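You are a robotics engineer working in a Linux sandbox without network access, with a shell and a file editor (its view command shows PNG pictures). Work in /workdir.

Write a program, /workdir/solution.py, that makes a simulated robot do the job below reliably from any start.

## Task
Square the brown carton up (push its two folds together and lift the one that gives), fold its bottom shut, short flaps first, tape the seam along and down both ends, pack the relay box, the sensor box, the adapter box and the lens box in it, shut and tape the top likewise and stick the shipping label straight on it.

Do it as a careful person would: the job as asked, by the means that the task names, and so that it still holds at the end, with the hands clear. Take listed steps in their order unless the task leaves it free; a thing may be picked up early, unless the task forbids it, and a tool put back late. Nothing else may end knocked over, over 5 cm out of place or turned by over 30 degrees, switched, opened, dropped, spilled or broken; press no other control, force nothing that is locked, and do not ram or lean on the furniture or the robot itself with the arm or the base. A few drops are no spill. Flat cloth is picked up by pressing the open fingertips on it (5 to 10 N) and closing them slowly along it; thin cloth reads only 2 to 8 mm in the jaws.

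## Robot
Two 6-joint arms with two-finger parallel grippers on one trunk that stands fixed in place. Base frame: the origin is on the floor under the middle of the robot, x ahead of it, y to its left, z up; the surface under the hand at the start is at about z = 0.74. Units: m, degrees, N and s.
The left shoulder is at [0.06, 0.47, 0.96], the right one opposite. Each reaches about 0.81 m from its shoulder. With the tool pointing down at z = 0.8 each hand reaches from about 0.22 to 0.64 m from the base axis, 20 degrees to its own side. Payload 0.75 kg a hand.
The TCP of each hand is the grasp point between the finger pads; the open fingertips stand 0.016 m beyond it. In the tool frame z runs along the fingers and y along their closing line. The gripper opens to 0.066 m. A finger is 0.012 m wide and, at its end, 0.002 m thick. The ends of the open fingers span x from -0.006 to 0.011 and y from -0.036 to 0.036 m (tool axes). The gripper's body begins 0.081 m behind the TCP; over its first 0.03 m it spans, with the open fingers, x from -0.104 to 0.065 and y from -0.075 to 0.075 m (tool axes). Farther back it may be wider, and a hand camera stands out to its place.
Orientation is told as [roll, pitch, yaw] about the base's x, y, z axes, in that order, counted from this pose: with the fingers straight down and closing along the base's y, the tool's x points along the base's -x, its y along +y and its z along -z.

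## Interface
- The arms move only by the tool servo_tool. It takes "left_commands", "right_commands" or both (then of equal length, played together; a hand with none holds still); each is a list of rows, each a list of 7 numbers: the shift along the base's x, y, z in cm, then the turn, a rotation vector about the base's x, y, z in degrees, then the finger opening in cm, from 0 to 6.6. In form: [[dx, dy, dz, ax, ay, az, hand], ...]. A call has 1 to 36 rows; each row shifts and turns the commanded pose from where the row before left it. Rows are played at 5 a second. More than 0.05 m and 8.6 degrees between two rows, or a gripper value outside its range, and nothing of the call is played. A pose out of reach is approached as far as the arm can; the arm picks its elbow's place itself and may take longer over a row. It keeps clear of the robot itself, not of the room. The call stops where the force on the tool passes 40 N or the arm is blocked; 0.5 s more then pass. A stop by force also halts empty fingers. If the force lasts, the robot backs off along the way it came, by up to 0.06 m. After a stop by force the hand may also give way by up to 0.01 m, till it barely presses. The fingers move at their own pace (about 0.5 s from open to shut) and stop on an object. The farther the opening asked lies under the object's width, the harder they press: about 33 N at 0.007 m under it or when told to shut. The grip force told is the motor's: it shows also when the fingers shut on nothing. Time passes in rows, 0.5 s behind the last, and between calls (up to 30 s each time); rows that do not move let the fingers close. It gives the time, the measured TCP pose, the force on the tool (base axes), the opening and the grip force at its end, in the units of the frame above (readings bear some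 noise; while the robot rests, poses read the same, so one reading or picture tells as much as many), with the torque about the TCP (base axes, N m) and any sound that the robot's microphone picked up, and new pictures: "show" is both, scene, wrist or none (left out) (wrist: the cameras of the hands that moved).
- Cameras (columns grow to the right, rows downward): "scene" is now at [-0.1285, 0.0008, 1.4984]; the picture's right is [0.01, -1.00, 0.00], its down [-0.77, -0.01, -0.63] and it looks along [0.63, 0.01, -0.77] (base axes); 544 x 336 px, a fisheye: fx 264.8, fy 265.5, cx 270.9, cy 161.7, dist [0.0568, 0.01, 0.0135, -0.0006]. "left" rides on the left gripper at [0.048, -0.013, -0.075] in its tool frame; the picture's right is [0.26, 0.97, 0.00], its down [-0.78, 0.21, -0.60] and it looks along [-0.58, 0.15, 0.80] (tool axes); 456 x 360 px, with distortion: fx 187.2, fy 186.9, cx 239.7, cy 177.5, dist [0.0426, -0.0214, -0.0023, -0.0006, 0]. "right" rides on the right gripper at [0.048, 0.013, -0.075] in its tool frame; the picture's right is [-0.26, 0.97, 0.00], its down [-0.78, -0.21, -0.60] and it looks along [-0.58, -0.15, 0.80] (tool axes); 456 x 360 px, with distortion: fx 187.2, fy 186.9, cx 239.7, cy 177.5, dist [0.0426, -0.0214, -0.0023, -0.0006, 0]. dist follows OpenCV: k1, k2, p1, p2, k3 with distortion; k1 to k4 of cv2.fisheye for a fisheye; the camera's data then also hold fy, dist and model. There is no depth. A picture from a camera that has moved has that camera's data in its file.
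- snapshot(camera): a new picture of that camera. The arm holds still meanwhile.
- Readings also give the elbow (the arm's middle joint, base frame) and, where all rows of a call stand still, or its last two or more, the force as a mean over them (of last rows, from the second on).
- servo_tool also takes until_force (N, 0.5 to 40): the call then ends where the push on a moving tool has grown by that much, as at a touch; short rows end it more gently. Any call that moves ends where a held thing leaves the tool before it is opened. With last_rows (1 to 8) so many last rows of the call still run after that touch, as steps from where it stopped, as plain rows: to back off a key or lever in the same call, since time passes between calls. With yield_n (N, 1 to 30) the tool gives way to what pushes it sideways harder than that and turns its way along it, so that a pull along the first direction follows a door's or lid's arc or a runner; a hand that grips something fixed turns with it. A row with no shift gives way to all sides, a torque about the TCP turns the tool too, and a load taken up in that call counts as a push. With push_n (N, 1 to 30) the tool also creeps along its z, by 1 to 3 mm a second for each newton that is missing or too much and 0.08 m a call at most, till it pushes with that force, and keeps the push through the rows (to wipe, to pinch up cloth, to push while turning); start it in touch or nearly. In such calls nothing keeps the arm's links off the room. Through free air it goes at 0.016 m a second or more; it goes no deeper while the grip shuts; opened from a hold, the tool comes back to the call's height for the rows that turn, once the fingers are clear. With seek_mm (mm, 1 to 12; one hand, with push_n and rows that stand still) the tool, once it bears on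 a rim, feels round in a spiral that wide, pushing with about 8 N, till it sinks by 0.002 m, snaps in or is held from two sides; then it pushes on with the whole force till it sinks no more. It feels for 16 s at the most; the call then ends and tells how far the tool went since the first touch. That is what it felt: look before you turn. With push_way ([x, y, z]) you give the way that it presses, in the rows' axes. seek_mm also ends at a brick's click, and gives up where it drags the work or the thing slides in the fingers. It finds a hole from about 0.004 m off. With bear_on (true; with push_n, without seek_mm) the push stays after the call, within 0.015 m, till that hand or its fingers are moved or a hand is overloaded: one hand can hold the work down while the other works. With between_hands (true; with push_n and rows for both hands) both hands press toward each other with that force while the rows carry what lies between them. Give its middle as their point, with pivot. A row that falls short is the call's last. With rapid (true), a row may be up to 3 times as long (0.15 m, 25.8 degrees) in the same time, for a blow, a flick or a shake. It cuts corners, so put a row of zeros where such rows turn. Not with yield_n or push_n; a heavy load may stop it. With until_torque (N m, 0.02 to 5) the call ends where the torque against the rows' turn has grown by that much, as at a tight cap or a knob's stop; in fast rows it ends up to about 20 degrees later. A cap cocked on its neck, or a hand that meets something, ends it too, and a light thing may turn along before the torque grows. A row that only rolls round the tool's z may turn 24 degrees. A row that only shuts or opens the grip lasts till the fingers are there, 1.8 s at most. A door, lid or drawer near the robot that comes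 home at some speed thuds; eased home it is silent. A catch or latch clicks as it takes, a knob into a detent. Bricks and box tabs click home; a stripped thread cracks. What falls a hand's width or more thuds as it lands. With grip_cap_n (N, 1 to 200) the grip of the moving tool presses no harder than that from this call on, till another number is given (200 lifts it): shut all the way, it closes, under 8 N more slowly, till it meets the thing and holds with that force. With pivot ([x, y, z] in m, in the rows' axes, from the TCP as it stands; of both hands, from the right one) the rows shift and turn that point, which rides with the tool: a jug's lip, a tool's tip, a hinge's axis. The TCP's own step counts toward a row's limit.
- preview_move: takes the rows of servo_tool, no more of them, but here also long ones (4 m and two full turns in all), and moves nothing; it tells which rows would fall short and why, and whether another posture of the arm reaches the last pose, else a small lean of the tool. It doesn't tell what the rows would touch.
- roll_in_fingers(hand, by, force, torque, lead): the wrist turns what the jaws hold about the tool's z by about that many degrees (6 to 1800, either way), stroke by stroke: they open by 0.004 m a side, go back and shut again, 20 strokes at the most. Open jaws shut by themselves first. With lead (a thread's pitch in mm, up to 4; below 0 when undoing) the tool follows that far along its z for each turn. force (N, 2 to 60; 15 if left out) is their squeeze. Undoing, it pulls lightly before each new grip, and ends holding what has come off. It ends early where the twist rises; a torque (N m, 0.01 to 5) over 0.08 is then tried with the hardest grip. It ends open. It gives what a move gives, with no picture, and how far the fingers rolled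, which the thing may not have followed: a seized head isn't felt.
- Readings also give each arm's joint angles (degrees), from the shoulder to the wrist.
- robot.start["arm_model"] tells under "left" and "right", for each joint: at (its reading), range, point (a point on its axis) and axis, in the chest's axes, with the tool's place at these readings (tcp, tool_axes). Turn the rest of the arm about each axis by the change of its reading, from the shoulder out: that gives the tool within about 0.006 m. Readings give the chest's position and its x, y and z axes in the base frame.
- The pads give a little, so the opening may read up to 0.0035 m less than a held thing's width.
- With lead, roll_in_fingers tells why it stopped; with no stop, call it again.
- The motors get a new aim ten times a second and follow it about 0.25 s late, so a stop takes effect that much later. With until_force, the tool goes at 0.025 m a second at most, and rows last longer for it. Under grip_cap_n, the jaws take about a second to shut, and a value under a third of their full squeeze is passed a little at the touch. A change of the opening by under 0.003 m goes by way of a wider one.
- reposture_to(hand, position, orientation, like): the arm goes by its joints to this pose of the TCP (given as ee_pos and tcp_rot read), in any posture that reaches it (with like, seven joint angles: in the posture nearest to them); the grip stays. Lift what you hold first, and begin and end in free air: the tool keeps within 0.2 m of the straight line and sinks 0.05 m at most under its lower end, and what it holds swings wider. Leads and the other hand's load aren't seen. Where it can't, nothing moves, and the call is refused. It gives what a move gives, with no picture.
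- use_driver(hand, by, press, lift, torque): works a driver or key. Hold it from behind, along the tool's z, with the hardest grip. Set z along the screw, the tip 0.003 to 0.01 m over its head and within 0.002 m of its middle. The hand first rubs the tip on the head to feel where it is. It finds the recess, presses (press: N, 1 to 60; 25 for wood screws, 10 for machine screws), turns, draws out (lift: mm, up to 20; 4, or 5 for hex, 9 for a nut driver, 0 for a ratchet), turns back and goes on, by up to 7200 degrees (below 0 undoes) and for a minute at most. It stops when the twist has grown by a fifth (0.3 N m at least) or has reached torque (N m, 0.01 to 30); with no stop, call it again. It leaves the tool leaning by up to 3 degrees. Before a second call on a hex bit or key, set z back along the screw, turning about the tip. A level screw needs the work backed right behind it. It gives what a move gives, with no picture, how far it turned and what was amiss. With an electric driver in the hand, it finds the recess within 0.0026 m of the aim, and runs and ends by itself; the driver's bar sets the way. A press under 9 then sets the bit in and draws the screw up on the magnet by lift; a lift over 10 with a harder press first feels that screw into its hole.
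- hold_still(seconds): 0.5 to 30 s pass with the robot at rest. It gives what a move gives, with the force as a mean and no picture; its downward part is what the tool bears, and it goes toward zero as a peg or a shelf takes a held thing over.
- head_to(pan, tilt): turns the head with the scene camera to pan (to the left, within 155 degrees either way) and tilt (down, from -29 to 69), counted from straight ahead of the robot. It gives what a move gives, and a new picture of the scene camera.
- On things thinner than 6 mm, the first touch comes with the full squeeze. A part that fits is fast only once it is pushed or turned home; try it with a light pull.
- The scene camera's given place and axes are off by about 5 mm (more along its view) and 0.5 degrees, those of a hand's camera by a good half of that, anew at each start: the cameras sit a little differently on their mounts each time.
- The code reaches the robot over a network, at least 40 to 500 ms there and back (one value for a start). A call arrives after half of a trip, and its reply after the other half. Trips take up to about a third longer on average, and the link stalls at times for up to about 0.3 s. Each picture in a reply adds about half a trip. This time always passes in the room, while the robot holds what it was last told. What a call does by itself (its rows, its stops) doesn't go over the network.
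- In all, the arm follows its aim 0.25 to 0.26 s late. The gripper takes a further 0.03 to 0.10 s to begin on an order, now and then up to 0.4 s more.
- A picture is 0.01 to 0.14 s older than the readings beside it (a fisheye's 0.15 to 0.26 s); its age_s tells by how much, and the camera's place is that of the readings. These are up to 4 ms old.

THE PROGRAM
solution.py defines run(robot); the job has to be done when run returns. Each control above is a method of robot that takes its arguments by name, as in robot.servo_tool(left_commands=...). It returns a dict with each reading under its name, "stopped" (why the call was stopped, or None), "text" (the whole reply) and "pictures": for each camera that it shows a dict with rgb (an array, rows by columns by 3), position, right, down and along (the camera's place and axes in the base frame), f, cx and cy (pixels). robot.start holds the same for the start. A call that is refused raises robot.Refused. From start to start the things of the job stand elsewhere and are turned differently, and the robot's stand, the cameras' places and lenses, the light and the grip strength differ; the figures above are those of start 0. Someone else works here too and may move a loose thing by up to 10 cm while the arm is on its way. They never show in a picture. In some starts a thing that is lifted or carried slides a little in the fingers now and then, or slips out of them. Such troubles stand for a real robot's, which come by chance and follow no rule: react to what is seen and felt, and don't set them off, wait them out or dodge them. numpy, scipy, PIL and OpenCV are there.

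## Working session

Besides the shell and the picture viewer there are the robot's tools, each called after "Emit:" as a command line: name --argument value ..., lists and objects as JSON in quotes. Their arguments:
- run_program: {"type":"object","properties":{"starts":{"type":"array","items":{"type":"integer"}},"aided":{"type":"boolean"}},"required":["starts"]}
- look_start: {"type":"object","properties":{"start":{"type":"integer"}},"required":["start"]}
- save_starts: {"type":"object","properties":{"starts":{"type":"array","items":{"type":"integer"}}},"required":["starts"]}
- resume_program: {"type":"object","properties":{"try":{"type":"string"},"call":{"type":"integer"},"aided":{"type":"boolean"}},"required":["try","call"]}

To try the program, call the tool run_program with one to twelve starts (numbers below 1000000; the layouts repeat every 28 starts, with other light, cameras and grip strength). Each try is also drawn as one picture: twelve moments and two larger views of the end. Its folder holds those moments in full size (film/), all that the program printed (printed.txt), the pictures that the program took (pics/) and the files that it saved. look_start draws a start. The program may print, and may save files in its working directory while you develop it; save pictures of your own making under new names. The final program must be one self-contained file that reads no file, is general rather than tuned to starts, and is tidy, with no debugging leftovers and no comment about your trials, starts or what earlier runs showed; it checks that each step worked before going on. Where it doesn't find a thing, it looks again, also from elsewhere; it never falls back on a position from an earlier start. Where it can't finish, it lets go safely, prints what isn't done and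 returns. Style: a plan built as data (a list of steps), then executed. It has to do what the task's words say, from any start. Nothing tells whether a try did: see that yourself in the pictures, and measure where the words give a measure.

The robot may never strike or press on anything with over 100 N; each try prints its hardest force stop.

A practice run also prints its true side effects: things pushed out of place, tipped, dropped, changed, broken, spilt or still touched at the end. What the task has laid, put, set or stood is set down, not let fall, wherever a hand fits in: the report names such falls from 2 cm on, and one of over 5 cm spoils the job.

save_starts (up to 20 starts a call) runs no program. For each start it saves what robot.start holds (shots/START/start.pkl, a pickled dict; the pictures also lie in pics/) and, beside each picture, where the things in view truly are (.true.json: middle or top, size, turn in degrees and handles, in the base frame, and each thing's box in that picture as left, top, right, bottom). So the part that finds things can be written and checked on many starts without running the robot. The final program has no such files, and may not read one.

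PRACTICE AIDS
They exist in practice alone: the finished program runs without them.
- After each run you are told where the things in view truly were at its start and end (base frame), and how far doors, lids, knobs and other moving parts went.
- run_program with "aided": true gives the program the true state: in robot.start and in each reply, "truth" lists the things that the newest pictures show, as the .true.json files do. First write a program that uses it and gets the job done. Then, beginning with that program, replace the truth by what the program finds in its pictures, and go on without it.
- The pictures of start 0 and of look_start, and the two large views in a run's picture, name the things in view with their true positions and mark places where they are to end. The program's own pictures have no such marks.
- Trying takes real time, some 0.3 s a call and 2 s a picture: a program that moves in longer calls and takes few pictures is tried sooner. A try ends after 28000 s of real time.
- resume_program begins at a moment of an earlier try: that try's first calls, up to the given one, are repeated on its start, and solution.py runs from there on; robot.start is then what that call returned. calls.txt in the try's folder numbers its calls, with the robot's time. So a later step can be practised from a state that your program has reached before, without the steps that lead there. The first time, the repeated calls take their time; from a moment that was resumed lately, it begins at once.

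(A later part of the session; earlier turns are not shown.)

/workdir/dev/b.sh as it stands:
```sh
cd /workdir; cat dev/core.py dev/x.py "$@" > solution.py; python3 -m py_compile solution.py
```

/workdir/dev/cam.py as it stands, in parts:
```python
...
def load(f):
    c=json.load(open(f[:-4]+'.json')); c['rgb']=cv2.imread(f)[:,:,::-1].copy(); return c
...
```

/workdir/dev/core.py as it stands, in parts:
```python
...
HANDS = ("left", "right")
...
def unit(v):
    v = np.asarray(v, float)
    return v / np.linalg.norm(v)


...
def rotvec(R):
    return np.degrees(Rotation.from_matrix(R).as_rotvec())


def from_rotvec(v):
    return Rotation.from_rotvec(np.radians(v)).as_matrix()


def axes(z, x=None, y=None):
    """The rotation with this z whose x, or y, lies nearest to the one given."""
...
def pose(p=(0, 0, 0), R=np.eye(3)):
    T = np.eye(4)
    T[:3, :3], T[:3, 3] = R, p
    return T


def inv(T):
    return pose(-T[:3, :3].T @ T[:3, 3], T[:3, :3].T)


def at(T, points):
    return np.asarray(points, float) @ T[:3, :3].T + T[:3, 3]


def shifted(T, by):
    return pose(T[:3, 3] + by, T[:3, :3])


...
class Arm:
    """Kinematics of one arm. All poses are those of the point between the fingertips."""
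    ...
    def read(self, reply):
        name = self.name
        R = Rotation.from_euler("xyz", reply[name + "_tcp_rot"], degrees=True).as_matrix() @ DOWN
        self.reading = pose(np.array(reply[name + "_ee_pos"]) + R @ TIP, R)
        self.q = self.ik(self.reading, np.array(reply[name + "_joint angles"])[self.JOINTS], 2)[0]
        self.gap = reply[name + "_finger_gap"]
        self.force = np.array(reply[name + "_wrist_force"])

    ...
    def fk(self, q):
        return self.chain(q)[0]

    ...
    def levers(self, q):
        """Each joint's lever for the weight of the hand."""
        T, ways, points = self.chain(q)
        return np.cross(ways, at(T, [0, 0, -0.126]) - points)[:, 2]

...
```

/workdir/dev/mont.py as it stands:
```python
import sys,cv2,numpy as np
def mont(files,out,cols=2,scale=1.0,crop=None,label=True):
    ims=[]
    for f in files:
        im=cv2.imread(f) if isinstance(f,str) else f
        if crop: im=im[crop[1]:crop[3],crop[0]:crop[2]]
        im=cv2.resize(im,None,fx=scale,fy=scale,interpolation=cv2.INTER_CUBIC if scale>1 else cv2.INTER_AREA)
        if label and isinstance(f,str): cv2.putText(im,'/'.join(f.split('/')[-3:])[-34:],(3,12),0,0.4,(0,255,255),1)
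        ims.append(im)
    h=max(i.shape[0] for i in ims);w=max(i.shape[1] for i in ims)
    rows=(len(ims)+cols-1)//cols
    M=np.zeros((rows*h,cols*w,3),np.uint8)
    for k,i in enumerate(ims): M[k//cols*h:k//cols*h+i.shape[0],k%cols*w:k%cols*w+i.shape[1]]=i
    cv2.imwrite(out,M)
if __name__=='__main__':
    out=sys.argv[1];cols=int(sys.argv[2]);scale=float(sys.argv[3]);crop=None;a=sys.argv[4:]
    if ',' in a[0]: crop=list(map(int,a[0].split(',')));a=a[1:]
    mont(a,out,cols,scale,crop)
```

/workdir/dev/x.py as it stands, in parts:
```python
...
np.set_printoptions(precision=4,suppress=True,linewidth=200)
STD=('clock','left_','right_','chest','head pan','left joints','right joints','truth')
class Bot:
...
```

Emit:
run_program --starts '[18,22]'

```text
start 18: the program ran to its end; ended at 67 s after 69 calls; force stops 0; side effects: none; picture: runs/008_start18/film.png
truly, at the start (base frame, m): brown carton middle [0.41, 0.03, 0.742], turned -90.0 degrees; relay box middle [0.47, 0.22, 0.755], turned 3.0 degrees; brown carton inside top [0.365, 0.03, 0.818], turned -90.0 degrees; sensor box middle [0.335, 0.22, 0.756], turned -2.0 degrees; adapter box middle [0.605, 0.08, 0.757], turned -86.0 degrees; lens box middle [0.595, 0.21, 0.762], turned -5.0 degrees; shipping label middle [0.635, -0.115, 0.815], turned -90.0 degrees; brown carton back bottom flap middle [0.321, -0.12, 0.751], turned to 0.0 degrees (shut 90.0, open 0.0); brown carton back wall middle [0.41, -0.12, 0.751], turned to 178.0 degrees (shut 90.0, open 0.0); brown carton front bottom flap middle [0.321, 0.03, 0.742], turned to 0.0 degrees (shut 90.0, open 0.0); brown carton back top flap middle [0.499, -0.12, 0.751], turned to 0.0 degrees (shut 90.0, open 0.0); brown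 carton left bottom flap middle [0.325, 0.06, 0.748], turned to 0.0 degrees (shut 90.0, open 0.0); brown carton left wall middle [0.41, 0.06, 0.748], turned to 2.0 degrees (shut 90.0, open 0.0); brown carton front top flap middle [0.499, 0.03, 0.742], turned to 0.0 degrees (shut 90.0, open 0.0); red tape gun middle [0.459, -0.313, 0.769], turned 5.0 degrees; brown carton left top flap middle [0.495, 0.06, 0.748], turned to 0.0 degrees (shut 90.0, open 0.0)
truly, at the end (base frame, m): relay box middle [0.47, 0.22, 0.755], turned 3.0 degrees; brown carton inside top [0.365, 0.03, 0.818], turned -90.0 degrees; sensor box middle [0.335, 0.22, 0.756], turned -2.0 degrees; adapter box middle [0.605, 0.08, 0.757], turned -86.0 degrees; lens box middle [0.595, 0.21, 0.762], turned -5.0 degrees; shipping label middle [0.635, -0.115, 0.815], turned -90.0 degrees; red tape gun middle [0.459, -0.313, 0.769], turned 5.0 degrees; brown carton right bottom flap middle [0.325, -0.15, 0.744], turned to -0.0 degrees (shut 90.0, open 0.0); brown carton back bottom flap middle [0.321, -0.12, 0.751], turned to 0.0 degrees (shut 90.0, open 0.0); brown carton right wall middle [0.41, -0.15, 0.744], turned to 2.0 degrees (shut 90.0, open 0.0); brown carton back wall middle [0.41, -0.12, 0.751], turned to 178.0 degrees (shut 90.0, open 0.0); power adapter middle [0.59, -0.428, 0.756], turned -93.0 degrees; power adapter middle [0.586, -0.5, 0.756], turned -94.0 degrees; brown carton left bottom flap middle [0.325, 0.06, 0.748], turned to 0.0 degrees (shut 90.0, open 0.0); brown carton back top flap middle [0.499, -0.12, 0.751], turned to 0.0 degrees (shut 90.0, open 0.0); brown carton left wall middle [0.41, 0.06, 0.748], turned to 2.0 degrees (shut 90.0, open 0.0)
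truly, parts that move: brown carton back bottom flap turns from 90 (shut) to 0 (open) degrees: 0 at the start, 0 to 0 on the way, 0 at the end; brown carton back wall turns from 90 (shut) to 0 (open) degrees: 178 at the start, 178 to 178 on the way, 178 at the end; brown carton front bottom flap turns from 90 (shut) to 0 (open) degrees: 0 at the start, 0 to 0 on the way, 0 at the end; brown carton back top flap turns from 90 (shut) to 0 (open) degrees: 0 at the start, 0 to 0 on the way, 0 at the end; brown carton left bottom flap turns from 90 (shut) to 0 (open) degrees: 0 at the start, 0 to 0 on the way, 0 at the end; brown carton left wall turns from 90 (shut) to 0 (open) degrees: 2 at the start, 2 to 2 on the way, 2 at the end; brown carton front top flap turns from 90 (shut) to 0 (open) degrees: 0 at the start, 0 to 0 on the way, 0 at the end; brown carton left top flap turns from 90 (shut) to 0 (open) degrees: 0 at the start, 0 to 0 on the way, 0 at the end
0.9 r -0.1,0.0,-0.2 F 10,-4,5 gap 66.0 q 24,-17,116,0,81,24
 #3 r 301,-360,1000 d 1.1,-0.2,-0.1 r -0.2,-0.1,0.3 F 10,5,5 gap 66.0 q 24,-17,116,-0,81,24
  ! 4 ['taken']
 #6 l 414,0,1017 d -0.2,0.2,-2.5 r 0.2,0.2,0.0 F -17,22,-10 gap 66.0 q 52,42,33,2,90,6
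  ! 7 ['taken']
 #9 l 335,152,1063 d 0.1,0.1,1.5 r -0.1,-0.3,0.2 F 9,-8,3 gap 66.0 q 42,-11,106,17,52,-11
  ! 10 ['taken']
 #12 l 315,119,1056 d -0.0,-0.4,1.7 r -0.0,-0.3,-0.2 F 7,-10,3 gap 66.0 q 50,-9,105,12,49,-63
  ! 13 ['taken']
 #15 l 360,183,1024 d 1.1,0.1,2.2 r -0.1,-0.2,0.3 F 10,-9,2 gap 66.0 q 34,-10,113,24,47,36
  ! 16 ['taken']
 #18 l 324,183,1007 d 0.1,0.5,0.6 r 0.1,-0.1,0.2 F -7,7,-5 gap 66.0 q 39,-15,121,23,42,99
  ! 19 ['taken']
 #21 l 444,213,903 d 1.1,-0.6,-1.0 r 0.2,-0.1,0.2 F 4,-1,5 gap 66.0 q 14,20,106,58,59,19
  ! 22 ['taken']
 #24 l 458,155,966 d -0.0,0.6,-1.1 r 0.3,-0.1,-0.0 F -13,6,-2 gap 66.0 q 21,19,92,53,62,-53
  ! 25 ['taken']
 #27 l 408,156,978 d 0.0,0.5,0.7 r 0.2,-0.3,-0.2 F -2,-0,-8 gap 66.0 q 24,10,104,54,58,-124
  ! 28 ['taken']
 #30 l 270,100,995 d 0.3,0.3,2.0 r -0.1,-0.1,0.1 F 1,1,-7 gap 66.0 q 71,-10,124,-45,30,59
  ! 31 ['taken']
 #33 l 264,123,923 d 0.8,-0.9,1.2 r -0.6,0.1,0.3 F -3,11,0 gap 66.0 q 70,-6,137,-77,20,173
  ! 34 ['taken']
 #36 l 248,-26,1021 d -1.0,0.1,0.2 r -0.1,0.4,0.2 F -0,3,-7 gap 66.0 q 84,25,69,-39,78,49
  ! 37 ['taken']
skip [0.5, 0.2, 1.1] 0
skip [0.36, 0.05, 1.1] 0
 #40 r 368,-143,1044 d -1.4,0.1,0.8 r -0.1,-0.0,-0.1 F -11,-8,-6 gap 66.0 q 44,-1,96,6,57,-4
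  ! 41 ['taken']
 #43 r 320,-113,1028 d 0.4,-0.8,0.9 r -0.1,-0.2,-0.0 F 2,1,6 gap 66.0 q 54,-3,101,1,53,-53
  ! 44 ['taken']
 #46 r 362,-187,1040 d 0.7,-1.3,0.1 r -0.1,-0.0,-0.2 F 1,0,-8 gap 66.0 q 39,-8,105,9,56,50
  ! 47 ['taken']
 #49 r 319,-218,996 d -0.5,0.4,0.7 r 0.2,0.0,0.1 F 8,9,4 gap 66.0 q 39,-17,122,11,48,108
  ! 50 ['taken']
 #52 r 455,-226,917 d 0.7,-1.0,-0.5 r -0.1,0.0,0.0 F -15,-3,-0 gap 66.0 q 15,19,99,44,61,32
  ! 53 ['taken']
 #55 r 438,-160,954 d 0.7,-0.4,-1.3 r -0.5,0.1,0.1 F 16,6,1 gap 66.0 q 25,17,94,42,61,-45
  ! 56 ['taken']
 #58 r 390,-157,968 d -1.1,-1.4,-2.0 r -0.4,0.0,0.0 F 10,4,-2 gap 66.0 q 28,8,103,42,58,-113
  ! 59 ['taken']
 #61 r 286,-95,988 d -0.5,-0.1,-0.4 r 0.1,0.1,0.0 F 1,-2,-8 gap 66.0 q 72,-3,115,-43,44,54
  ! 62 ['taken']
 #64 r 283,-162,932 d -0.6,0.9,1.4 r 0.2,0.1,-0.1 F -2,2,7 gap 66.0 q 68,-9,134,-55,32,147
  ! 65 ['taken']
 #67 r 247,8,1003 d -1.8,0.4,-2.1 r -0.1,0.4,0.1 F 2,23,3 gap 66.0 q 84,31,63,-40,89,48
  ! 68 ['taken']
skip [0.5, 0.2, 1.1] 0

start 22: the program ran to its end; ended at 67 s after 69 calls; force stops 0; side effects: none; picture: runs/008_start22/film.png
truly, at the start (base frame, m): brown carton middle [0.41, 0.03, 0.742], turned -90.0 degrees; relay box middle [0.47, 0.22, 0.755], turned 3.0 degrees; brown carton inside top [0.365, 0.03, 0.818], turned -90.0 degrees; sensor box middle [0.335, 0.22, 0.756], turned -2.0 degrees; adapter box middle [0.605, 0.08, 0.757], turned -86.0 degrees; lens box middle [0.595, 0.21, 0.762], turned -5.0 degrees; shipping label middle [0.635, -0.115, 0.815], turned -90.0 degrees; brown carton back bottom flap middle [0.321, -0.12, 0.751], turned to 0.0 degrees (shut 90.0, open 0.0); brown carton back wall middle [0.41, -0.12, 0.751], turned to 178.0 degrees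 (shut 90.0, open 0.0); brown carton front bottom flap middle [0.321, 0.03, 0.742], turned to 0.0 degrees (shut 90.0, open 0.0); brown carton left bottom flap middle [0.325, 0.06, 0.748], turned to 0.0 degrees (shut 90.0, open 0.0); brown carton back top flap middle [0.499, -0.12, 0.751], turned to 0.0 degrees (shut 90.0, open 0.0); brown carton left wall middle [0.41, 0.06, 0.748], turned to 2.0 degrees (shut 90.0, open 0.0); brown carton front top flap middle [0.499, 0.03, 0.742], turned to 0.0 degrees (shut 90.0, open 0.0); brown carton left top flap middle [0.495, 0.06, 0.748], turned to 0.0 degrees (shut 90.0, open 0.0); red tape gun middle [0.459, -0.313, 0.769], turned 5.0 degrees
truly, at the end (base frame, m): relay box middle [0.47, 0.22, 0.755], turned 3.0 degrees; brown carton inside top [0.365, 0.03, 0.818], turned -90.0 degrees; sensor box middle [0.335, 0.22, 0.756], turned -2.0 degrees; adapter box middle [0.605, 0.08, 0.757], turned -86.0 degrees; lens box middle [0.595, 0.21, 0.762], turned -5.0 degrees; shipping label middle [0.635, -0.115, 0.815], turned -90.0 degrees; red tape gun middle [0.459, -0.313, 0.769], turned 5.0 degrees; brown carton right bottom flap middle [0.325, -0.15, 0.744], turned to -0.0 degrees (shut 90.0, open 0.0); brown carton back bottom flap middle [0.321, -0.12, 0.751], turned to 0.0 degrees (shut 90.0, open 0.0); brown carton back wall middle [0.41, -0.12, 0.751], turned to 178.0 degrees (shut 90.0, open 0.0); power adapter middle [0.59, -0.428, 0.756], turned -93.0 degrees; cartridge fuse middle [0.527, -0.568, 0.762], turned -90.0 degrees; power adapter middle [0.586, -0.5, 0.756], turned -94.0 degrees; brown carton left bottom flap middle [0.325, 0.06, 0.748], turned to 0.0 degrees (shut 90.0, open 0.0); brown carton back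 top flap middle [0.499, -0.12, 0.751], turned to 0.0 degrees (shut 90.0, open 0.0); brown carton left wall middle [0.41, 0.06, 0.748], turned to 2.0 degrees (shut 90.0, open 0.0)
truly, parts that move: brown carton back bottom flap turns from 90 (shut) to 0 (open) degrees: 0 at the start, 0 to 0 on the way, 0 at the end; brown carton back wall turns from 90 (shut) to 0 (open) degrees: 178 at the start, 178 to 178 on the way, 178 at the end; brown carton front bottom flap turns from 90 (shut) to 0 (open) degrees: 0 at the start, 0 to 0 on the way, 0 at the end; brown carton left bottom flap turns from 90 (shut) to 0 (open) degrees: 0 at the start, 0 to 0 on the way, 0 at the end; brown carton back top flap turns from 90 (shut) to 0 (open) degrees: 0 at the start, 0 to 0 on the way, 0 at the end; brown carton left wall turns from 90 (shut) to 0 (open) degrees: 2 at the start, 2 to 2 on the way, 2 at the end; brown carton front top flap turns from 90 (shut) to 0 (open) degrees: 0 at the start, 0 to 0 on the way, 0 at the end; brown carton left top flap turns from 90 (shut) to 0 (open) degrees: 0 at the start, 0 to 0 on the way, 0 at the end
.1 r 0.1,0.2,-0.2 F 10,-5,2 gap 65.9 q 24,-16,116,0,81,24
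 #3 r 301,-360,1000 d 1.1,0.4,0.3 r -0.1,0.1,-0.1 F 11,5,5 gap 65.9 q 24,-16,116,-0,81,24
  ! 4 ['taken']
 #6 l 414,0,1019 d -0.4,0.1,-0.2 r -0.1,0.2,-0.1 F -15,21,-9 gap 65.9 q 52,41,33,3,90,6
  ! 7 ['taken']
 #9 l 335,152,1061 d -0.3,0.4,-0.4 r 0.3,-0.2,-0.1 F 10,-8,3 gap 65.9 q 42,-10,106,17,52,-11
  ! 10 ['taken']
 #12 l 314,120,1054 d -0.4,0.9,-0.7 r 0.1,0.2,-0.0 F 7,-11,2 gap 65.9 q 50,-9,106,12,49,-63
  ! 13 ['taken']
 #15 l 359,183,1021 d 0.1,-0.1,-0.6 r 0.2,0.1,0.0 F 10,-8,2 gap 65.9 q 35,-9,113,24,47,35
  ! 16 ['taken']
 #18 l 324,183,1007 d 0.3,0.1,0.8 r -0.2,-0.4,-0.1 F -7,7,-3 gap 65.9 q 39,-15,121,23,42,98
  ! 19 ['taken']
 #21 l 442,214,902 d -0.8,0.8,-1.5 r 0.1,-0.0,0.0 F 2,-0,4 gap 65.9 q 14,20,106,58,59,19
  ! 22 ['taken']
 #24 l 458,156,966 d 0.2,1.2,-0.4 r 0.3,0.0,0.1 F -11,5,-1 gap 65.9 q 21,19,92,53,62,-53
  ! 25 ['taken']
 #27 l 408,155,977 d 0.3,-0.5,-1.2 r 0.1,-0.2,-0.3 F 0,-1,-8 gap 65.9 q 24,10,104,54,58,-124
  ! 28 ['taken']
 #30 l 270,100,994 d 0.2,-0.1,0.7 r -0.2,0.2,0.1 F 1,-1,-8 gap 65.9 q 70,-10,124,-45,29,59
  ! 31 ['taken']
 #33 l 265,124,926 d 1.3,0.2,4.1 r -0.3,0.2,0.2 F -2,9,1 gap 65.9 q 69,-7,137,-75,20,170
  ! 34 ['taken']
 #36 l 247,-25,1019 d -1.8,0.7,-2.0 r -0.0,0.2,0.0 F 0,-0,-8 gap 65.9 q 84,25,70,-40,77,49
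  ! 37 ['taken']
skip [0.5, 0.2, 1.1] 0
skip [0.36, 0.05, 1.1] 0
 #40 r 369,-143,1043 d -0.7,-0.1,-0.3 r 0.1,-0.2,0.1 F -10,-8,-6 gap 65.9 q 44,-1,97,6,57,-4
  ! 41 ['taken']
 #43 r 320,-112,1028 d 0.3,-0.2,1.1 r 0.0,-0.2,-0.0 F 1,1,6 gap 65.9 q 54,-3,101,1,53,-53
  ! 44 ['taken']
 #46 r 361,-188,1040 d -0.4,-2.0,0.4 r -0.2,-0.2,-0.2 F 1,-1,-8 gap 65.9 q 39,-8,105,9,56,50
  ! 47 ['taken']
 #49 r 320,-218,998 d 0.1,0.2,1.7 r 0.2,-0.1,-0.0 F 8,8,3 gap 65.9 q 39,-17,122,11,48,108
  ! 50 ['taken']
 #52 r 454,-225,916 d 0.3,0.1,-1.2 r -0.2,0.1,-0.2 F -13,-3,0 gap 65.9 q 15,19,99,44,61,32
  ! 53 ['taken']
 #55 r 438,-161,954 d 1.1,-0.9,-1.3 r -0.3,-0.2,0.1 F 15,5,0 gap 65.9 q 25,17,94,42,60,-46
  ! 56 ['taken']
 #58 r 392,-157,969 d 0.7,-0.9,-0.9 r -0.0,-0.3,-0.0 F 12,6,-2 gap 65.9 q 28,8,103,42,57,-113
  ! 59 ['taken']
 #61 r 286,-95,988 d -0.4,0.2,-0.2 r 0.2,0.3,-0.1 F 1,-1,-7 gap 65.9 q 72,-3,115,-43,44,54
  ! 62 ['taken']
 #64 r 284,-162,932 d 0.3,0.6,1.6 r 0.3,0.0,-0.1 F -2,1,6 gap 65.9 q 68,-9,134,-55,32,147
  ! 65 ['taken']
 #67 r 247,8,1003 d -2.1,0.4,-2.5 r -0.3,0.5,-0.2 F 2,23,4 gap 65.9 q 84,31,62,-40,90,48
  ! 68 ['taken']
skip [0.5, 0.2, 1.1] 0
```

```bash
cd /workdir; python3 - <<'E'
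s=open('dev/x.py').read()
s=s.replace("STD=('clock',","_print=print\n_log=[]\ndef print(*a):\n    if not _log: _log.append(open('log.txt','w'))\n    _print(*a,file=_log[0],flush=True)\nSTD=('taken','clock',")
open('dev/x.py','w').write(s)
E
cat > dev/vis.py <<'E'


# ---------------------------------------------------------------- pictures

class View:
    """A picture with its camera. T is the camera's pose: right, down, along, place."""

    def __init__(self, picture):
        self.rgb = np.asarray(picture["rgb"], np.float32)
        self.fisheye = picture["model"] == "fisheye"
        self.dist = np.array(picture["dist"], float)
        self.K = np.array([[picture["f"], 0, picture["cx"]], [0, picture["fy"], picture["cy"]], [0, 0, 1]])
        self.T = pose(picture["position"], axes(picture["along"], x=np.array(picture["right"])))
        self.height, self.width = self.rgb.shape[:2]

    def project(self, points, T=None):
        x, y, z = np.moveaxis(at(inv(self.T if T is None else T), points), -1, 0)
        d = self.dist
        if self.fisheye:
            r = np.hypot(x, y) + 1e-12
            t = np.arctan2(r, z)
            k = t * (1 + d[0] * t ** 2 + d[1] * t ** 4 + d[2] * t ** 6 + d[3] * t ** 8) / r
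            u, v = x * k, y * k
        else:
            x, y = x / np.maximum(z, 1e-4), y / np.maximum(z, 1e-4)
            r2 = np.minimum(x * x + y * y, 3.0)
            k = 1 + d[0] * r2 + d[1] * r2 ** 2 + d[4] * r2 ** 3
            u = x * k + 2 * d[2] * np.clip(x * y, -2, 2) + d[3] * (r2 + 2 * np.minimum(x * x, 3))
            v = y * k + 2 * d[3] * np.clip(x * y, -2, 2) + d[2] * (r2 + 2 * np.minimum(y * y, 3))
        return np.stack([u * self.K[0, 0] + self.K[0, 2], v * self.K[1, 1] + self.K[1, 2]], -1)

    def rays(self, pixels):
        undo = cv2.fisheye.undistortPoints if self.fisheye else cv2.undistortPoints
        flat = undo(np.asarray(pixels, float).reshape(-1, 1, 2), self.K, self.dist).reshape(-1, 2)
        return np.c_[flat, np.ones(len(flat))] @ self.T[:3, :3].T

    def on_level(self, pixels, z):
        rays = self.rays(pixels)
        return self.T[:3, 3] + rays * ((z - self.T[2, 3]) / rays[:, 2])[:, None]

    def inside(self, pixels, margin=2):
        u, v = pixels[..., 0], pixels[..., 1]
        return (u > margin) & (u < self.width - 1 - margin) & (v > margin) & (v < self.height - 1 - margin)


def sample(image, pixels):
    pixels = np.clip(pixels, -1e4, 1e4).astype(np.float32)
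    return cv2.remap(image, pixels[..., 0], pixels[..., 1], cv2.INTER_LINEAR, borderMode=cv2.BORDER_REPLICATE)
E
cat > dev/off.py <<'E'
import json,pickle,glob,sys
exec(open('/workdir/dev/core.py').read());exec(open('/workdir/dev/vis.py').read())
from scipy.optimize import least_squares
sys.path.insert(0,'/workdir/dev')
from mont import mont
np.set_printoptions(precision=4,suppress=True,linewidth=200)
def loadv(f):
    c=json.load(open(f[:-4]+'.json')); c['rgb']=cv2.imread(f)[:,:,::-1].copy(); return View(c)
def canvas(v,s=2): return cv2.resize(v.rgb[:,:,::-1].astype(np.uint8),None,fx=s,fy=s,interpolation=cv2.INTER_CUBIC)
def dots(im,uv,col,s=2,r=1):
    for p in np.reshape(uv,(-1,2)):
        if np.abs(p).max()<5000: cv2.circle(im,(int((p[0]+.5)*s*8-4),int((p[1]+.5)*s*8-4)),int(r*8),col,-1,cv2.LINE_AA,3)
E
cat > dev/cal1.py <<'E'
exec(open('/workdir/dev/off.py').read())
def outline():
    C=np.array([[.2835,.134,.7435],[.2835,-.0745,.7435],[.2835,-.0745,.7505],[.2835,-.224,.752],[.5365,-.224,.752],[.5365,-.016,.752],[.5365,-.016,.7435],[.5365,.134,.7435]])
    P=[];D=[];N=[]
    for a,b in [(0,1),(2,3),(3,4),(4,5),(6,7),(7,0)]:
        n=int(np.linalg.norm(C[a]-C[b])/.008)
        for s in (np.arange(n)+.5)/n: P.append(C[a]+s*(C[b]-C[a]));D.append(unit(C[b]-C[a]))
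    P=np.array(P);D=np.array(D);N=np.cross(D,Z);N*=np.sign(np.sum(N*(P-P.mean(0)),1))[:,None]
    return P,D,N
def fit(v):
    P,D,N=outline();f=(v.rgb[...,0]-v.rgb[...,2])/(v.rgb.sum(2)+30);f=cv2.GaussianBlur(f,(0,0),.7)
    dark=cv2.dilate((v.rgb.max(2)<50).astype(np.float32),np.ones((5,5)))
    x=np.zeros(6);TT=lambda x:pose(v.T[:3,3]+x[:3],from_rotvec(x[3:])@v.T[:3,:3])
    for r in(16,12,8,5,3,3):
        T=TT(x);uv=v.project(P,T);t=v.project(P+D*.001,T)-uv;n=np.c_[t[:,1],-t[:,0]];n/=np.linalg.norm(n,axis=1)[:,None]+1e-9
        n*=np.sign(np.sum(n*(v.project(P+N*.001,T)-uv),1))[:,None]
        o=np.arange(-r-1,r+1.01,.25);S=uv[:,None]+n[:,None]*o[:,None];F=sample(f,S);G=F[:,:-8]-F[:,8:];k=G.argmax(1);i=np.arange(len(k))
        E=S[i,k+4];ok=(G[i,k]>.05)&v.inside(E)&(sample(dark,E[None])[0]<.1)
        res=lambda x:np.r_[np.sum((v.project(P[ok],TT(x))-E[ok])*n[ok],1),x[:3]/.03,x[3:]/10]
        x=least_squares(res,x,loss='cauchy',f_scale=max(.5,r/4),x_scale=[.01]*3+[1]*3).x
    return TT(x),ok.sum(),np.median(np.abs(res(x)[:-6])),P,E[ok]
out={}
for d in sorted(glob.glob('runs/008*')):
    log,model,chest=pickle.load(open(d+'/log.pkl','rb'));ims=[];print(d);out[d]=[]
    fs=sorted(f for f in glob.glob(d+'/pics/*.png') if 'scene' not in f and '000' not in f.split('/')[-1])
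    for l,f in zip(log,fs):
        v=loadv(f);T,n,e,P,E=fit(v);Tt=T@inv(v.T)@l['T'];dd=inv(l['T'])@Tt
        print(l['h'][0],np.round(l['q']).astype(int),n,f'{e:.2f}','tip',np.round((Tt-l['T'])[:3,3]*1000,1),'rot',np.round(rotvec(T[:3,:3]@v.T[:3,:3].T),1),'toolrot',np.round(rotvec(dd[:3,:3]),1))
        out[d].append((l,Tt,n,e))
        im=canvas(v,1);dots(im,v.project(P),(0,0,255),1,.7);dots(im,v.project(P,T),(0,255,0),1,.7);ims.append(im)
mont(ims[:12],'view/a.png',4,.8);pickle.dump(out,open('dev/cal1.pkl','wb'))
E
python3 dev/cal1.py
```

```text
runs/008_start18
l [52 42 33  2 90  6] 83 0.24 tip [ 5.1 -4.3  0.5] rot [ 1.3 -2.8  0.9] toolrot [-3.1 -1.1 -0.1]
l [ 42 -11 106  17  52 -11] 98 0.23 tip [-1.3 -5.   3.9] rot [ 2.3 -2.9  0.6] toolrot [-3.4 -0.2  1.6]
l [ 50  -9 105  12  49 -63] 89 0.22 tip [ 4.5 -0.3  2.3] rot [ 0.5 -2.7 -0.1] toolrot [-2.   0.9  1.6]
l [ 34 -10 113  24  47  36] 80 0.25 tip [-5.1 -0.  -4.9] rot [ 2.3 -3.1 -0.3] toolrot [-1.4 -2.7  2.5]
l [ 39 -15 121  23  42  99] 84 0.26 tip [-11.   -1.5  -8.2] rot [ 1.7 -3.9 -0.6] toolrot [ 2.4 -2.   3. ]
l [ 14  20 106  58  59  19] 62 0.11 tip [ -5.8  -1.7 -11.4] rot [ 3.4  0.2 -1.5] toolrot [-3.5 -1.3  0.7]
l [ 21  19  92  53  62 -53] 76 0.23 tip [  1.1   1.8 -13.2] rot [ 2.9 -0.9 -0.4] toolrot [-2.1  2.1  0.9]
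l [  24   10  104   54   58 -124] 91 0.21 tip [-1.  -2.7 -8.7] rot [ 2.8 -1.3 -0.2] toolrot [0.8 2.8 1. ]
l [ 71 -10 124 -45  30  59] 85 0.33 tip [-7.9 -7.3  3. ] rot [-0.4 -2.4 -2.3] toolrot [ 0.7 -2.1  2.5]
l [ 70  -6 137 -77  20 173] 95 0.27 tip [-11.1  -5.4   1.9] rot [-0.4  0.4 -3.7] toolrot [0.7 3.  2.1]
l [ 84  25  69 -39  78  49] 79 0.48 tip [-1.3 -5.7  8.6] rot [-1.3 -3.1 -1.3] toolrot [-0.5 -3.5  0.5]
r [44 -1 96  6 57 -4] 90 0.22 tip [-2.4 -3.2 -2.8] rot [-3.7 -1.9  0.9] toolrot [ 3.1  1.5 -2.5]
r [ 54  -3 101   1  53 -53] 89 0.21 tip [  7.1 -10.1  -4.1] rot [-1.9 -1.9  1.7] toolrot [ 0.6  1.5 -2.8]
r [ 39  -8 105   9  56  50] 85 0.21 tip [-1.3 -6.5 -8. ] rot [-3.  -1.1  1.8] toolrot [ 2.3 -0.7 -2.8]
r [ 39 -17 122  11  48 108] 77 0.24 tip [ 0.1 -0.8 -1.7] rot [-3.   0.1  2.1] toolrot [ 1.7 -2.  -2.6]
r [15 19 99 44 61 32] 85 0.22 tip [-6.2 -1.9 -5.3] rot [-2.3  0.2  2.6] toolrot [ 3.  -0.1 -1.8]
r [ 25  17  94  42  61 -45] 91 0.24 tip [-3.  -4.8 -6.4] rot [-3.  -1.1  1.7] toolrot [ 1.8  2.5 -2. ]
r [  28    8  103   42   58 -113] 88 0.18 tip [  2.8 -10.9  -7.9] rot [-1.2 -1.   2.1] toolrot [-1.1  0.9 -2.2]
r [ 72  -3 115 -43  44  54] 82 0.29 tip [-1.5 -2.  -1.6] rot [-3.5 -2.8  1.2] toolrot [ 2.6 -0.2 -3.8]
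r [ 68  -9 134 -55  32 147] 75 0.35 tip [-8.8  8.6 20.5] rot [-4.1  0.7  1.4] toolrot [ 2.9 -0.2 -3.3]
r [ 84  31  63 -40  89  48] 86 0.40 tip [ 7.5 -1.3  4.6] rot [-3.1 -1.6  0.9] toolrot [ 2.6 -0.3 -2.4]
runs/008_start22
l [52 41 33  3 90  6] 88 0.21 tip [3.9 0.6 2.4] rot [0.4 0.3 0.3] toolrot [-0.2  0.5 -0.3]
l [ 42 -10 106  17  52 -11] 100 0.25 tip [2.4 0.5 2.5] rot [0.1 0.2 0.3] toolrot [-0.2  0.1 -0.3]
l [ 50  -9 106  12  49 -63] 90 0.21 tip [5.2 5.3 0.3] rot [-0.8  0.7 -0.1] toolrot [ 0.4 -0.9 -0.4]
l [ 35  -9 113  24  47  35] 86 0.24 tip [-18.9  -0.1  -4.2] rot [ 0.8 -3.   0.6] toolrot [-0.1 -2.9  1.3]
l [ 39 -15 121  23  42  98] 88 0.26 tip [-9.3  1.9 -5.6] rot [ 0.6 -1.1  0.3] toolrot [ 0.9 -0.9  0.5]
l [ 14  20 106  58  59  19] 81 0.32 tip [14.2  0.7 -5.6] rot [-1.   3.4 -0.8] toolrot [-1.   2.8 -2. ]
l [ 21  19  92  53  62 -53] 72 0.20 tip [ 4.4  1.6 -0.8] rot [-0.3  0.6  0. ] toolrot [ 0.5  0.  -0.4]
l [  24   10  104   54   58 -124] 84 0.18 tip [ 2.8 -0.9 -0.1] rot [-0.6  0.7 -0.3] toolrot [ 0.2 -0.9 -0.3]
l [ 70 -10 124 -45  29  59] 85 0.27 tip [-1.6 -0.4  0.9] rot [ 0.2 -0.6  1.2] toolrot [-1.3 -0.3 -0.3]
l [ 69  -7 137 -75  20 170] 93 0.31 tip [6.6 6.9 9.4] rot [-0.4  1.9  0.6] toolrot [-1.   0.8 -1.6]
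l [ 84  25  70 -40  77  49] 85 0.31 tip [1.5 5.  1.3] rot [-0.3 -0.1  0.3] toolrot [-0.1 -0.2 -0.3]
r [44 -1 97  6 57 -4] 88 0.24 tip [ 0.2  1.1 -0.1] rot [-2.3 -1.7  1.9] toolrot [ 1.6  0.7 -3. ]
r [ 54  -3 101   1  53 -53] 86 0.28 tip [ 2.2 -5.3 -0.9] rot [-1.4 -1.5  2.5] toolrot [ 0.1  0.6 -3.2]
r [ 39  -8 105   9  56  50] 84 0.23 tip [ 7.2 -2.2 -2.2] rot [-2.  -1.1  2.3] toolrot [ 1.2 -0.3 -3. ]
r [ 39 -17 122  11  48 108] 74 0.28 tip [ 1.1 -5.2 -4.5] rot [-1.9 -2.1  2.5] toolrot [-0.5 -1.2 -3.5]
r [15 19 99 44 61 32] 85 0.25 tip [ 1.4 -0.4 -4.7] rot [-1.7 -0.7  2.7] toolrot [ 2.1 -0.2 -2.5]
r [ 25  17  94  42  60 -46] 93 0.23 tip [-4.5  3.5 -0.4] rot [-2.5 -1.6  2.1] toolrot [ 1.6  2.  -2.6]
r [  28    8  103   42   57 -113] 86 0.23 tip [-3.6 -9.1 -6. ] rot [-0.9 -1.5  2.5] toolrot [-0.9  0.6 -2.9]
r [ 72  -3 115 -43  44  54] 78 0.29 tip [0.7 2.8 3.2] rot [-2.4 -2.   2.3] toolrot [ 0.8 -0.4 -3.8]
r [ 68  -9 134 -55  32 147] 75 0.50 tip [-7.4 12.9 31.7] rot [-3.1  0.8  1.9] toolrot [ 2.1  0.5 -3.1]
r [ 84  31  62 -40  90  48] 86 0.28 tip [4.8 8.6 2.8] rot [-2.6 -1.2  1.4] toolrot [ 1.8 -0.4 -2.6]
```

View /workdir/view/a.png

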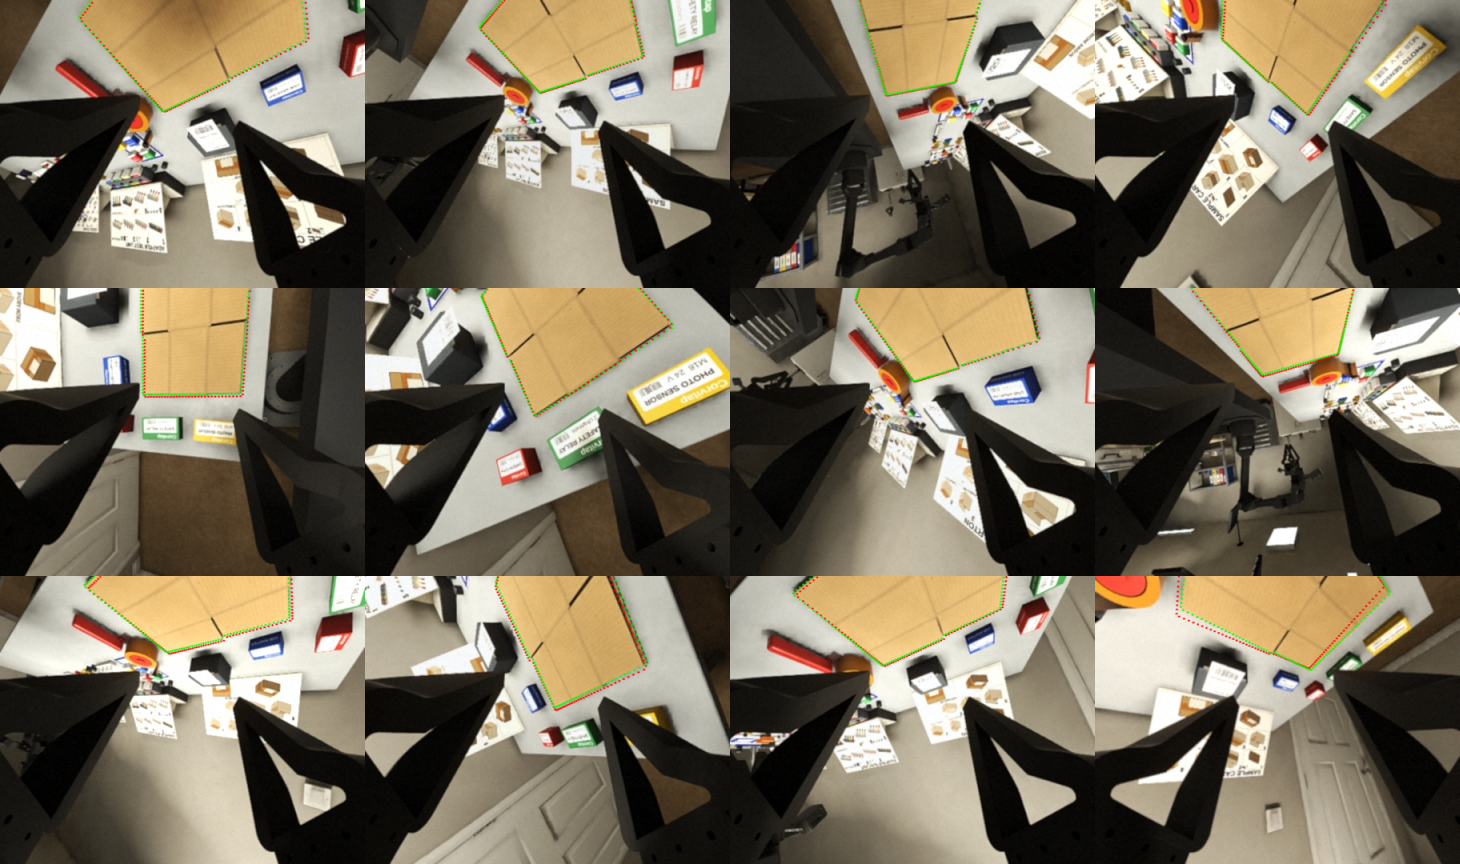

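```bash
cd /workdir; python3 - <<'E'
s=open('dev/cal1.py').read()
s=s.replace("np.median(np.abs(res(x)[:-6])),P,E[ok]","np.median(np.abs(res(x)[:-6])),P,(P[ok],E[ok],n[ok],res(x)[:-6])").replace("out[d].append((l,Tt,n,e))","v.rgb=v.rgb;out[d].append((l,f,E))").replace("print(l['h'][0]","(l['h'][0]")
open('dev/cal1.py','w').write(s)
E
python3 dev/cal1.py; cat > dev/cal2.py <<'E'
exec(open('/workdir/dev/off.py').read())
out=pickle.load(open('dev/cal1.pkl','rb'))
for d in out:
  log,model,chest=pickle.load(open(d+'/log.pkl','rb'))
  for h in HANDS:
    st=pickle.load(open('shots/18/start.pkl','rb'));st['arm_model']=model;st['chest position']=chest;A=Arm(h,st)
    obs=[(l,loadv(f),E) for l,f,E in out[d] if l['h']==h]
    levs=[A.levers(l['q']) for l,_,_ in obs]
    def true(x,l,lev):
        q=l['q']+x[:6]+x[12:18]*lev*3+x[18:24]*np.tanh(lev/.005)*[0,0,0,1,1,0]+x[24:30]*l['slip']
        return shifted(A.fk(q)@inv(A.fk(l['q']))@l['T'],x[30:33]/1000)@pose(x[33:36]/1000)
    def res(x):
        r=[]
        for (l,v,(P,E,n,e)),lev in zip(obs,levs):
            k=np.abs(e)<1
            T=true(x,l,lev)@inv(l['T'])@v.T@pose(x[6:9]/1000,from_rotvec(x[9:12]))
            r.append(np.sum((v.project(P[k][::2],T)-E[k][::2])*n[k][::2],1))
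        return np.concatenate(r)
    for name,extra in [('off',[]),('off+base',[30,31,32]),('+flex',[13,14,15,16,30,31,32]),('+flex+lash',[13,14,15,16,21,22,30,31,32]),('+flex+slip',[13,14,15,16,24,25,26,27,28,29,30,31,32])]:
        idx=list(range(12))+extra;sig=np.r_[[3]*6,[3]*3,[.3]*3,[2]*18,[10]*6][idx]
        def f(y):
            x=np.zeros(36);x[idx]=y;return np.r_[res(x),2*y/sig]
        r=least_squares(f,np.zeros(len(idx)),loss='soft_l1',max_nfev=12)
        print(d[-2:],h[0],name,f'rms {np.sqrt(np.mean(r.fun[:-len(idx)]**2)):.2f}',np.round(r.x[:6],1),np.round(r.x[6:12],1),np.round(r.x[12:],1))
E
python3 dev/cal2.py
```

```text
runs/008_start18
runs/008_start22
18 l off rms 0.46 [ 1.3 -0.1  0.3 -3.2 -1.6  1.1] [ 1.5 -0.1 -0.3 -0.1  0.4  0.1] []
18 l off+base rms 0.46 [ 1.3 -0.   0.3 -3.2 -1.6  1.1] [ 1.5 -0.3  0.5 -0.1  0.4  0.1] [-0.4  0.7  0.7]
18 l +flex rms 0.42 [ 1.3 -0.9  0.8 -3.2 -1.7  1.1] [ 1.5  0.1  0.  -0.1  0.4  0.1] [-0.3  0.  -0.6 -0.2  1.3 -1.2 -0.2]
18 l +flex+lash rms 0.42 [ 1.4 -1.   0.9 -3.2 -1.6  1.2] [ 1.5  0.1 -0.1 -0.1  0.4  0.1] [-0.4  0.1 -0.5  0.1 -0.  -0.1  1.8 -1.4 -0.2]
18 l +flex+slip rms 0.41 [ 1.2 -1.   0.6 -3.2 -1.6  1. ] [ 1.7 -0.1  0.4 -0.1  0.4  0.1] [-0.3 -0.3 -0.7 -0.2 -0.   0.  -0.  -0.  -0.  -0.   0.5 -1.6 -0.4]
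18 r off rms 0.67 [-0.  -0.7  1.1 -1.9  0.1 -2.1] [-0.1 -3.3  0.8 -0.  -0.7 -0.2] []
18 r off+base rms 0.50 [-0.3 -0.   1.1 -2.   0.2 -2. ] [-1.6 -0.1 -3.4 -0.1 -0.4 -0.2] [1.4 6.4 1.9]
18 r +flex rms 0.47 [-0.4 -1.1  1.4 -2.   0.1 -2.2] [-1.2  0.1 -3.5 -0.1 -0.5 -0.2] [-0.4 -0.4 -0.9 -0.1  2.7  8.8  1.3]
18 r +flex+lash rms 0.46 [-0.3 -1.1  1.4 -2.   0.1 -2.2] [-1.6 -0.6 -2.6 -0.1 -0.5 -0.1] [-0.4 -0.4 -1.1  0.3 -0.  -0.1  2.4  8.4  2.8]
18 r +flex+slip rms 0.55 [-0.1 -0.1  0.8 -2.   0.2 -1.6] [-0.7 -0.9 -0.8  0.1 -0.4 -0.5] [ 0.1 -0.1  0.9  0.5 -0.1 -0.1 -0.  -0.   0.  -0.1  0.7  1.7  1.1]
22 l off rms 0.62 [-0.2  0.  -0.1  0.1  0.4  0. ] [ 0.5  0.9  0.4 -0.3  0.1  0.1] []
22 l off+base rms 0.59 [ 0.3 -0.2 -0.   0.1  0.4  0.4] [ 0.9 -0.   0.5 -0.4  0.1  0.1] [ 4.3  3.7 -1.4]
22 l +flex rms 0.50 [ 0.3 -1.3 -0.   0.1  0.4  0.4] [ 1.5  0.3  0.5 -0.4  0.1  0. ] [-0.4 -0.6 -1.2  0.4  5.7  1.3 -1.6]
22 l +flex+lash rms 0.50 [ 0.3 -1.3  0.1  0.1  0.4  0.4] [ 1.3  0.3  0.5 -0.4  0.1  0. ] [-0.4 -0.5 -0.8  0.3 -0.1 -0.   5.6  1.1 -1.7]
22 l +flex+slip rms 0.47 [ 0.2 -1.  -0.1  0.1  0.4  0.3] [ 1.5  0.2  1.1 -0.3  0.  -0. ] [-0.3 -0.6 -1.5 -0.2 -0.   0.  -0.1 -0.  -0.1  0.   4.7  1.4 -1. ]
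22 r off rms 0.56 [ 0.2 -0.1  0.3 -1.7  0.1 -2. ] [ 3.2  0.3  1.1 -0.1 -0.  -0.1] []
22 r off+base rms 0.52 [ 0.1  0.5  0.1 -1.7  0.1 -2. ] [ 2.8  1.2  0.4 -0.   0.  -0. ] [0.3 1.6 3.1]
22 r +flex rms 0.47 [ 0.  -0.7  0.7 -1.7  0.1 -2.2] [ 3.1  1.9 -0.2 -0.1 -0.  -0. ] [-0.4 -0.1 -1.1 -0.1  1.9  4.9  1.3]
22 r +flex+lash rms 0.47 [ 0.  -0.7  0.8 -1.7  0.1 -2.1] [ 2.9  1.8 -0.1 -0.1  0.  -0. ] [-0.5 -0.  -0.9  0.  -0.  -0.   1.9  4.8  1.6]
22 r +flex+slip rms 0.44 [-0.  -0.5  0.9 -1.8 -0.  -2.2] [ 3.2  2.3  0.  -0.   0.  -0. ] [-0.5  0.2 -0.4 -0.3 -0.1 -0.1 -0.1 -0.1 -0.  -0.2  0.7  4.5  2.6]
```

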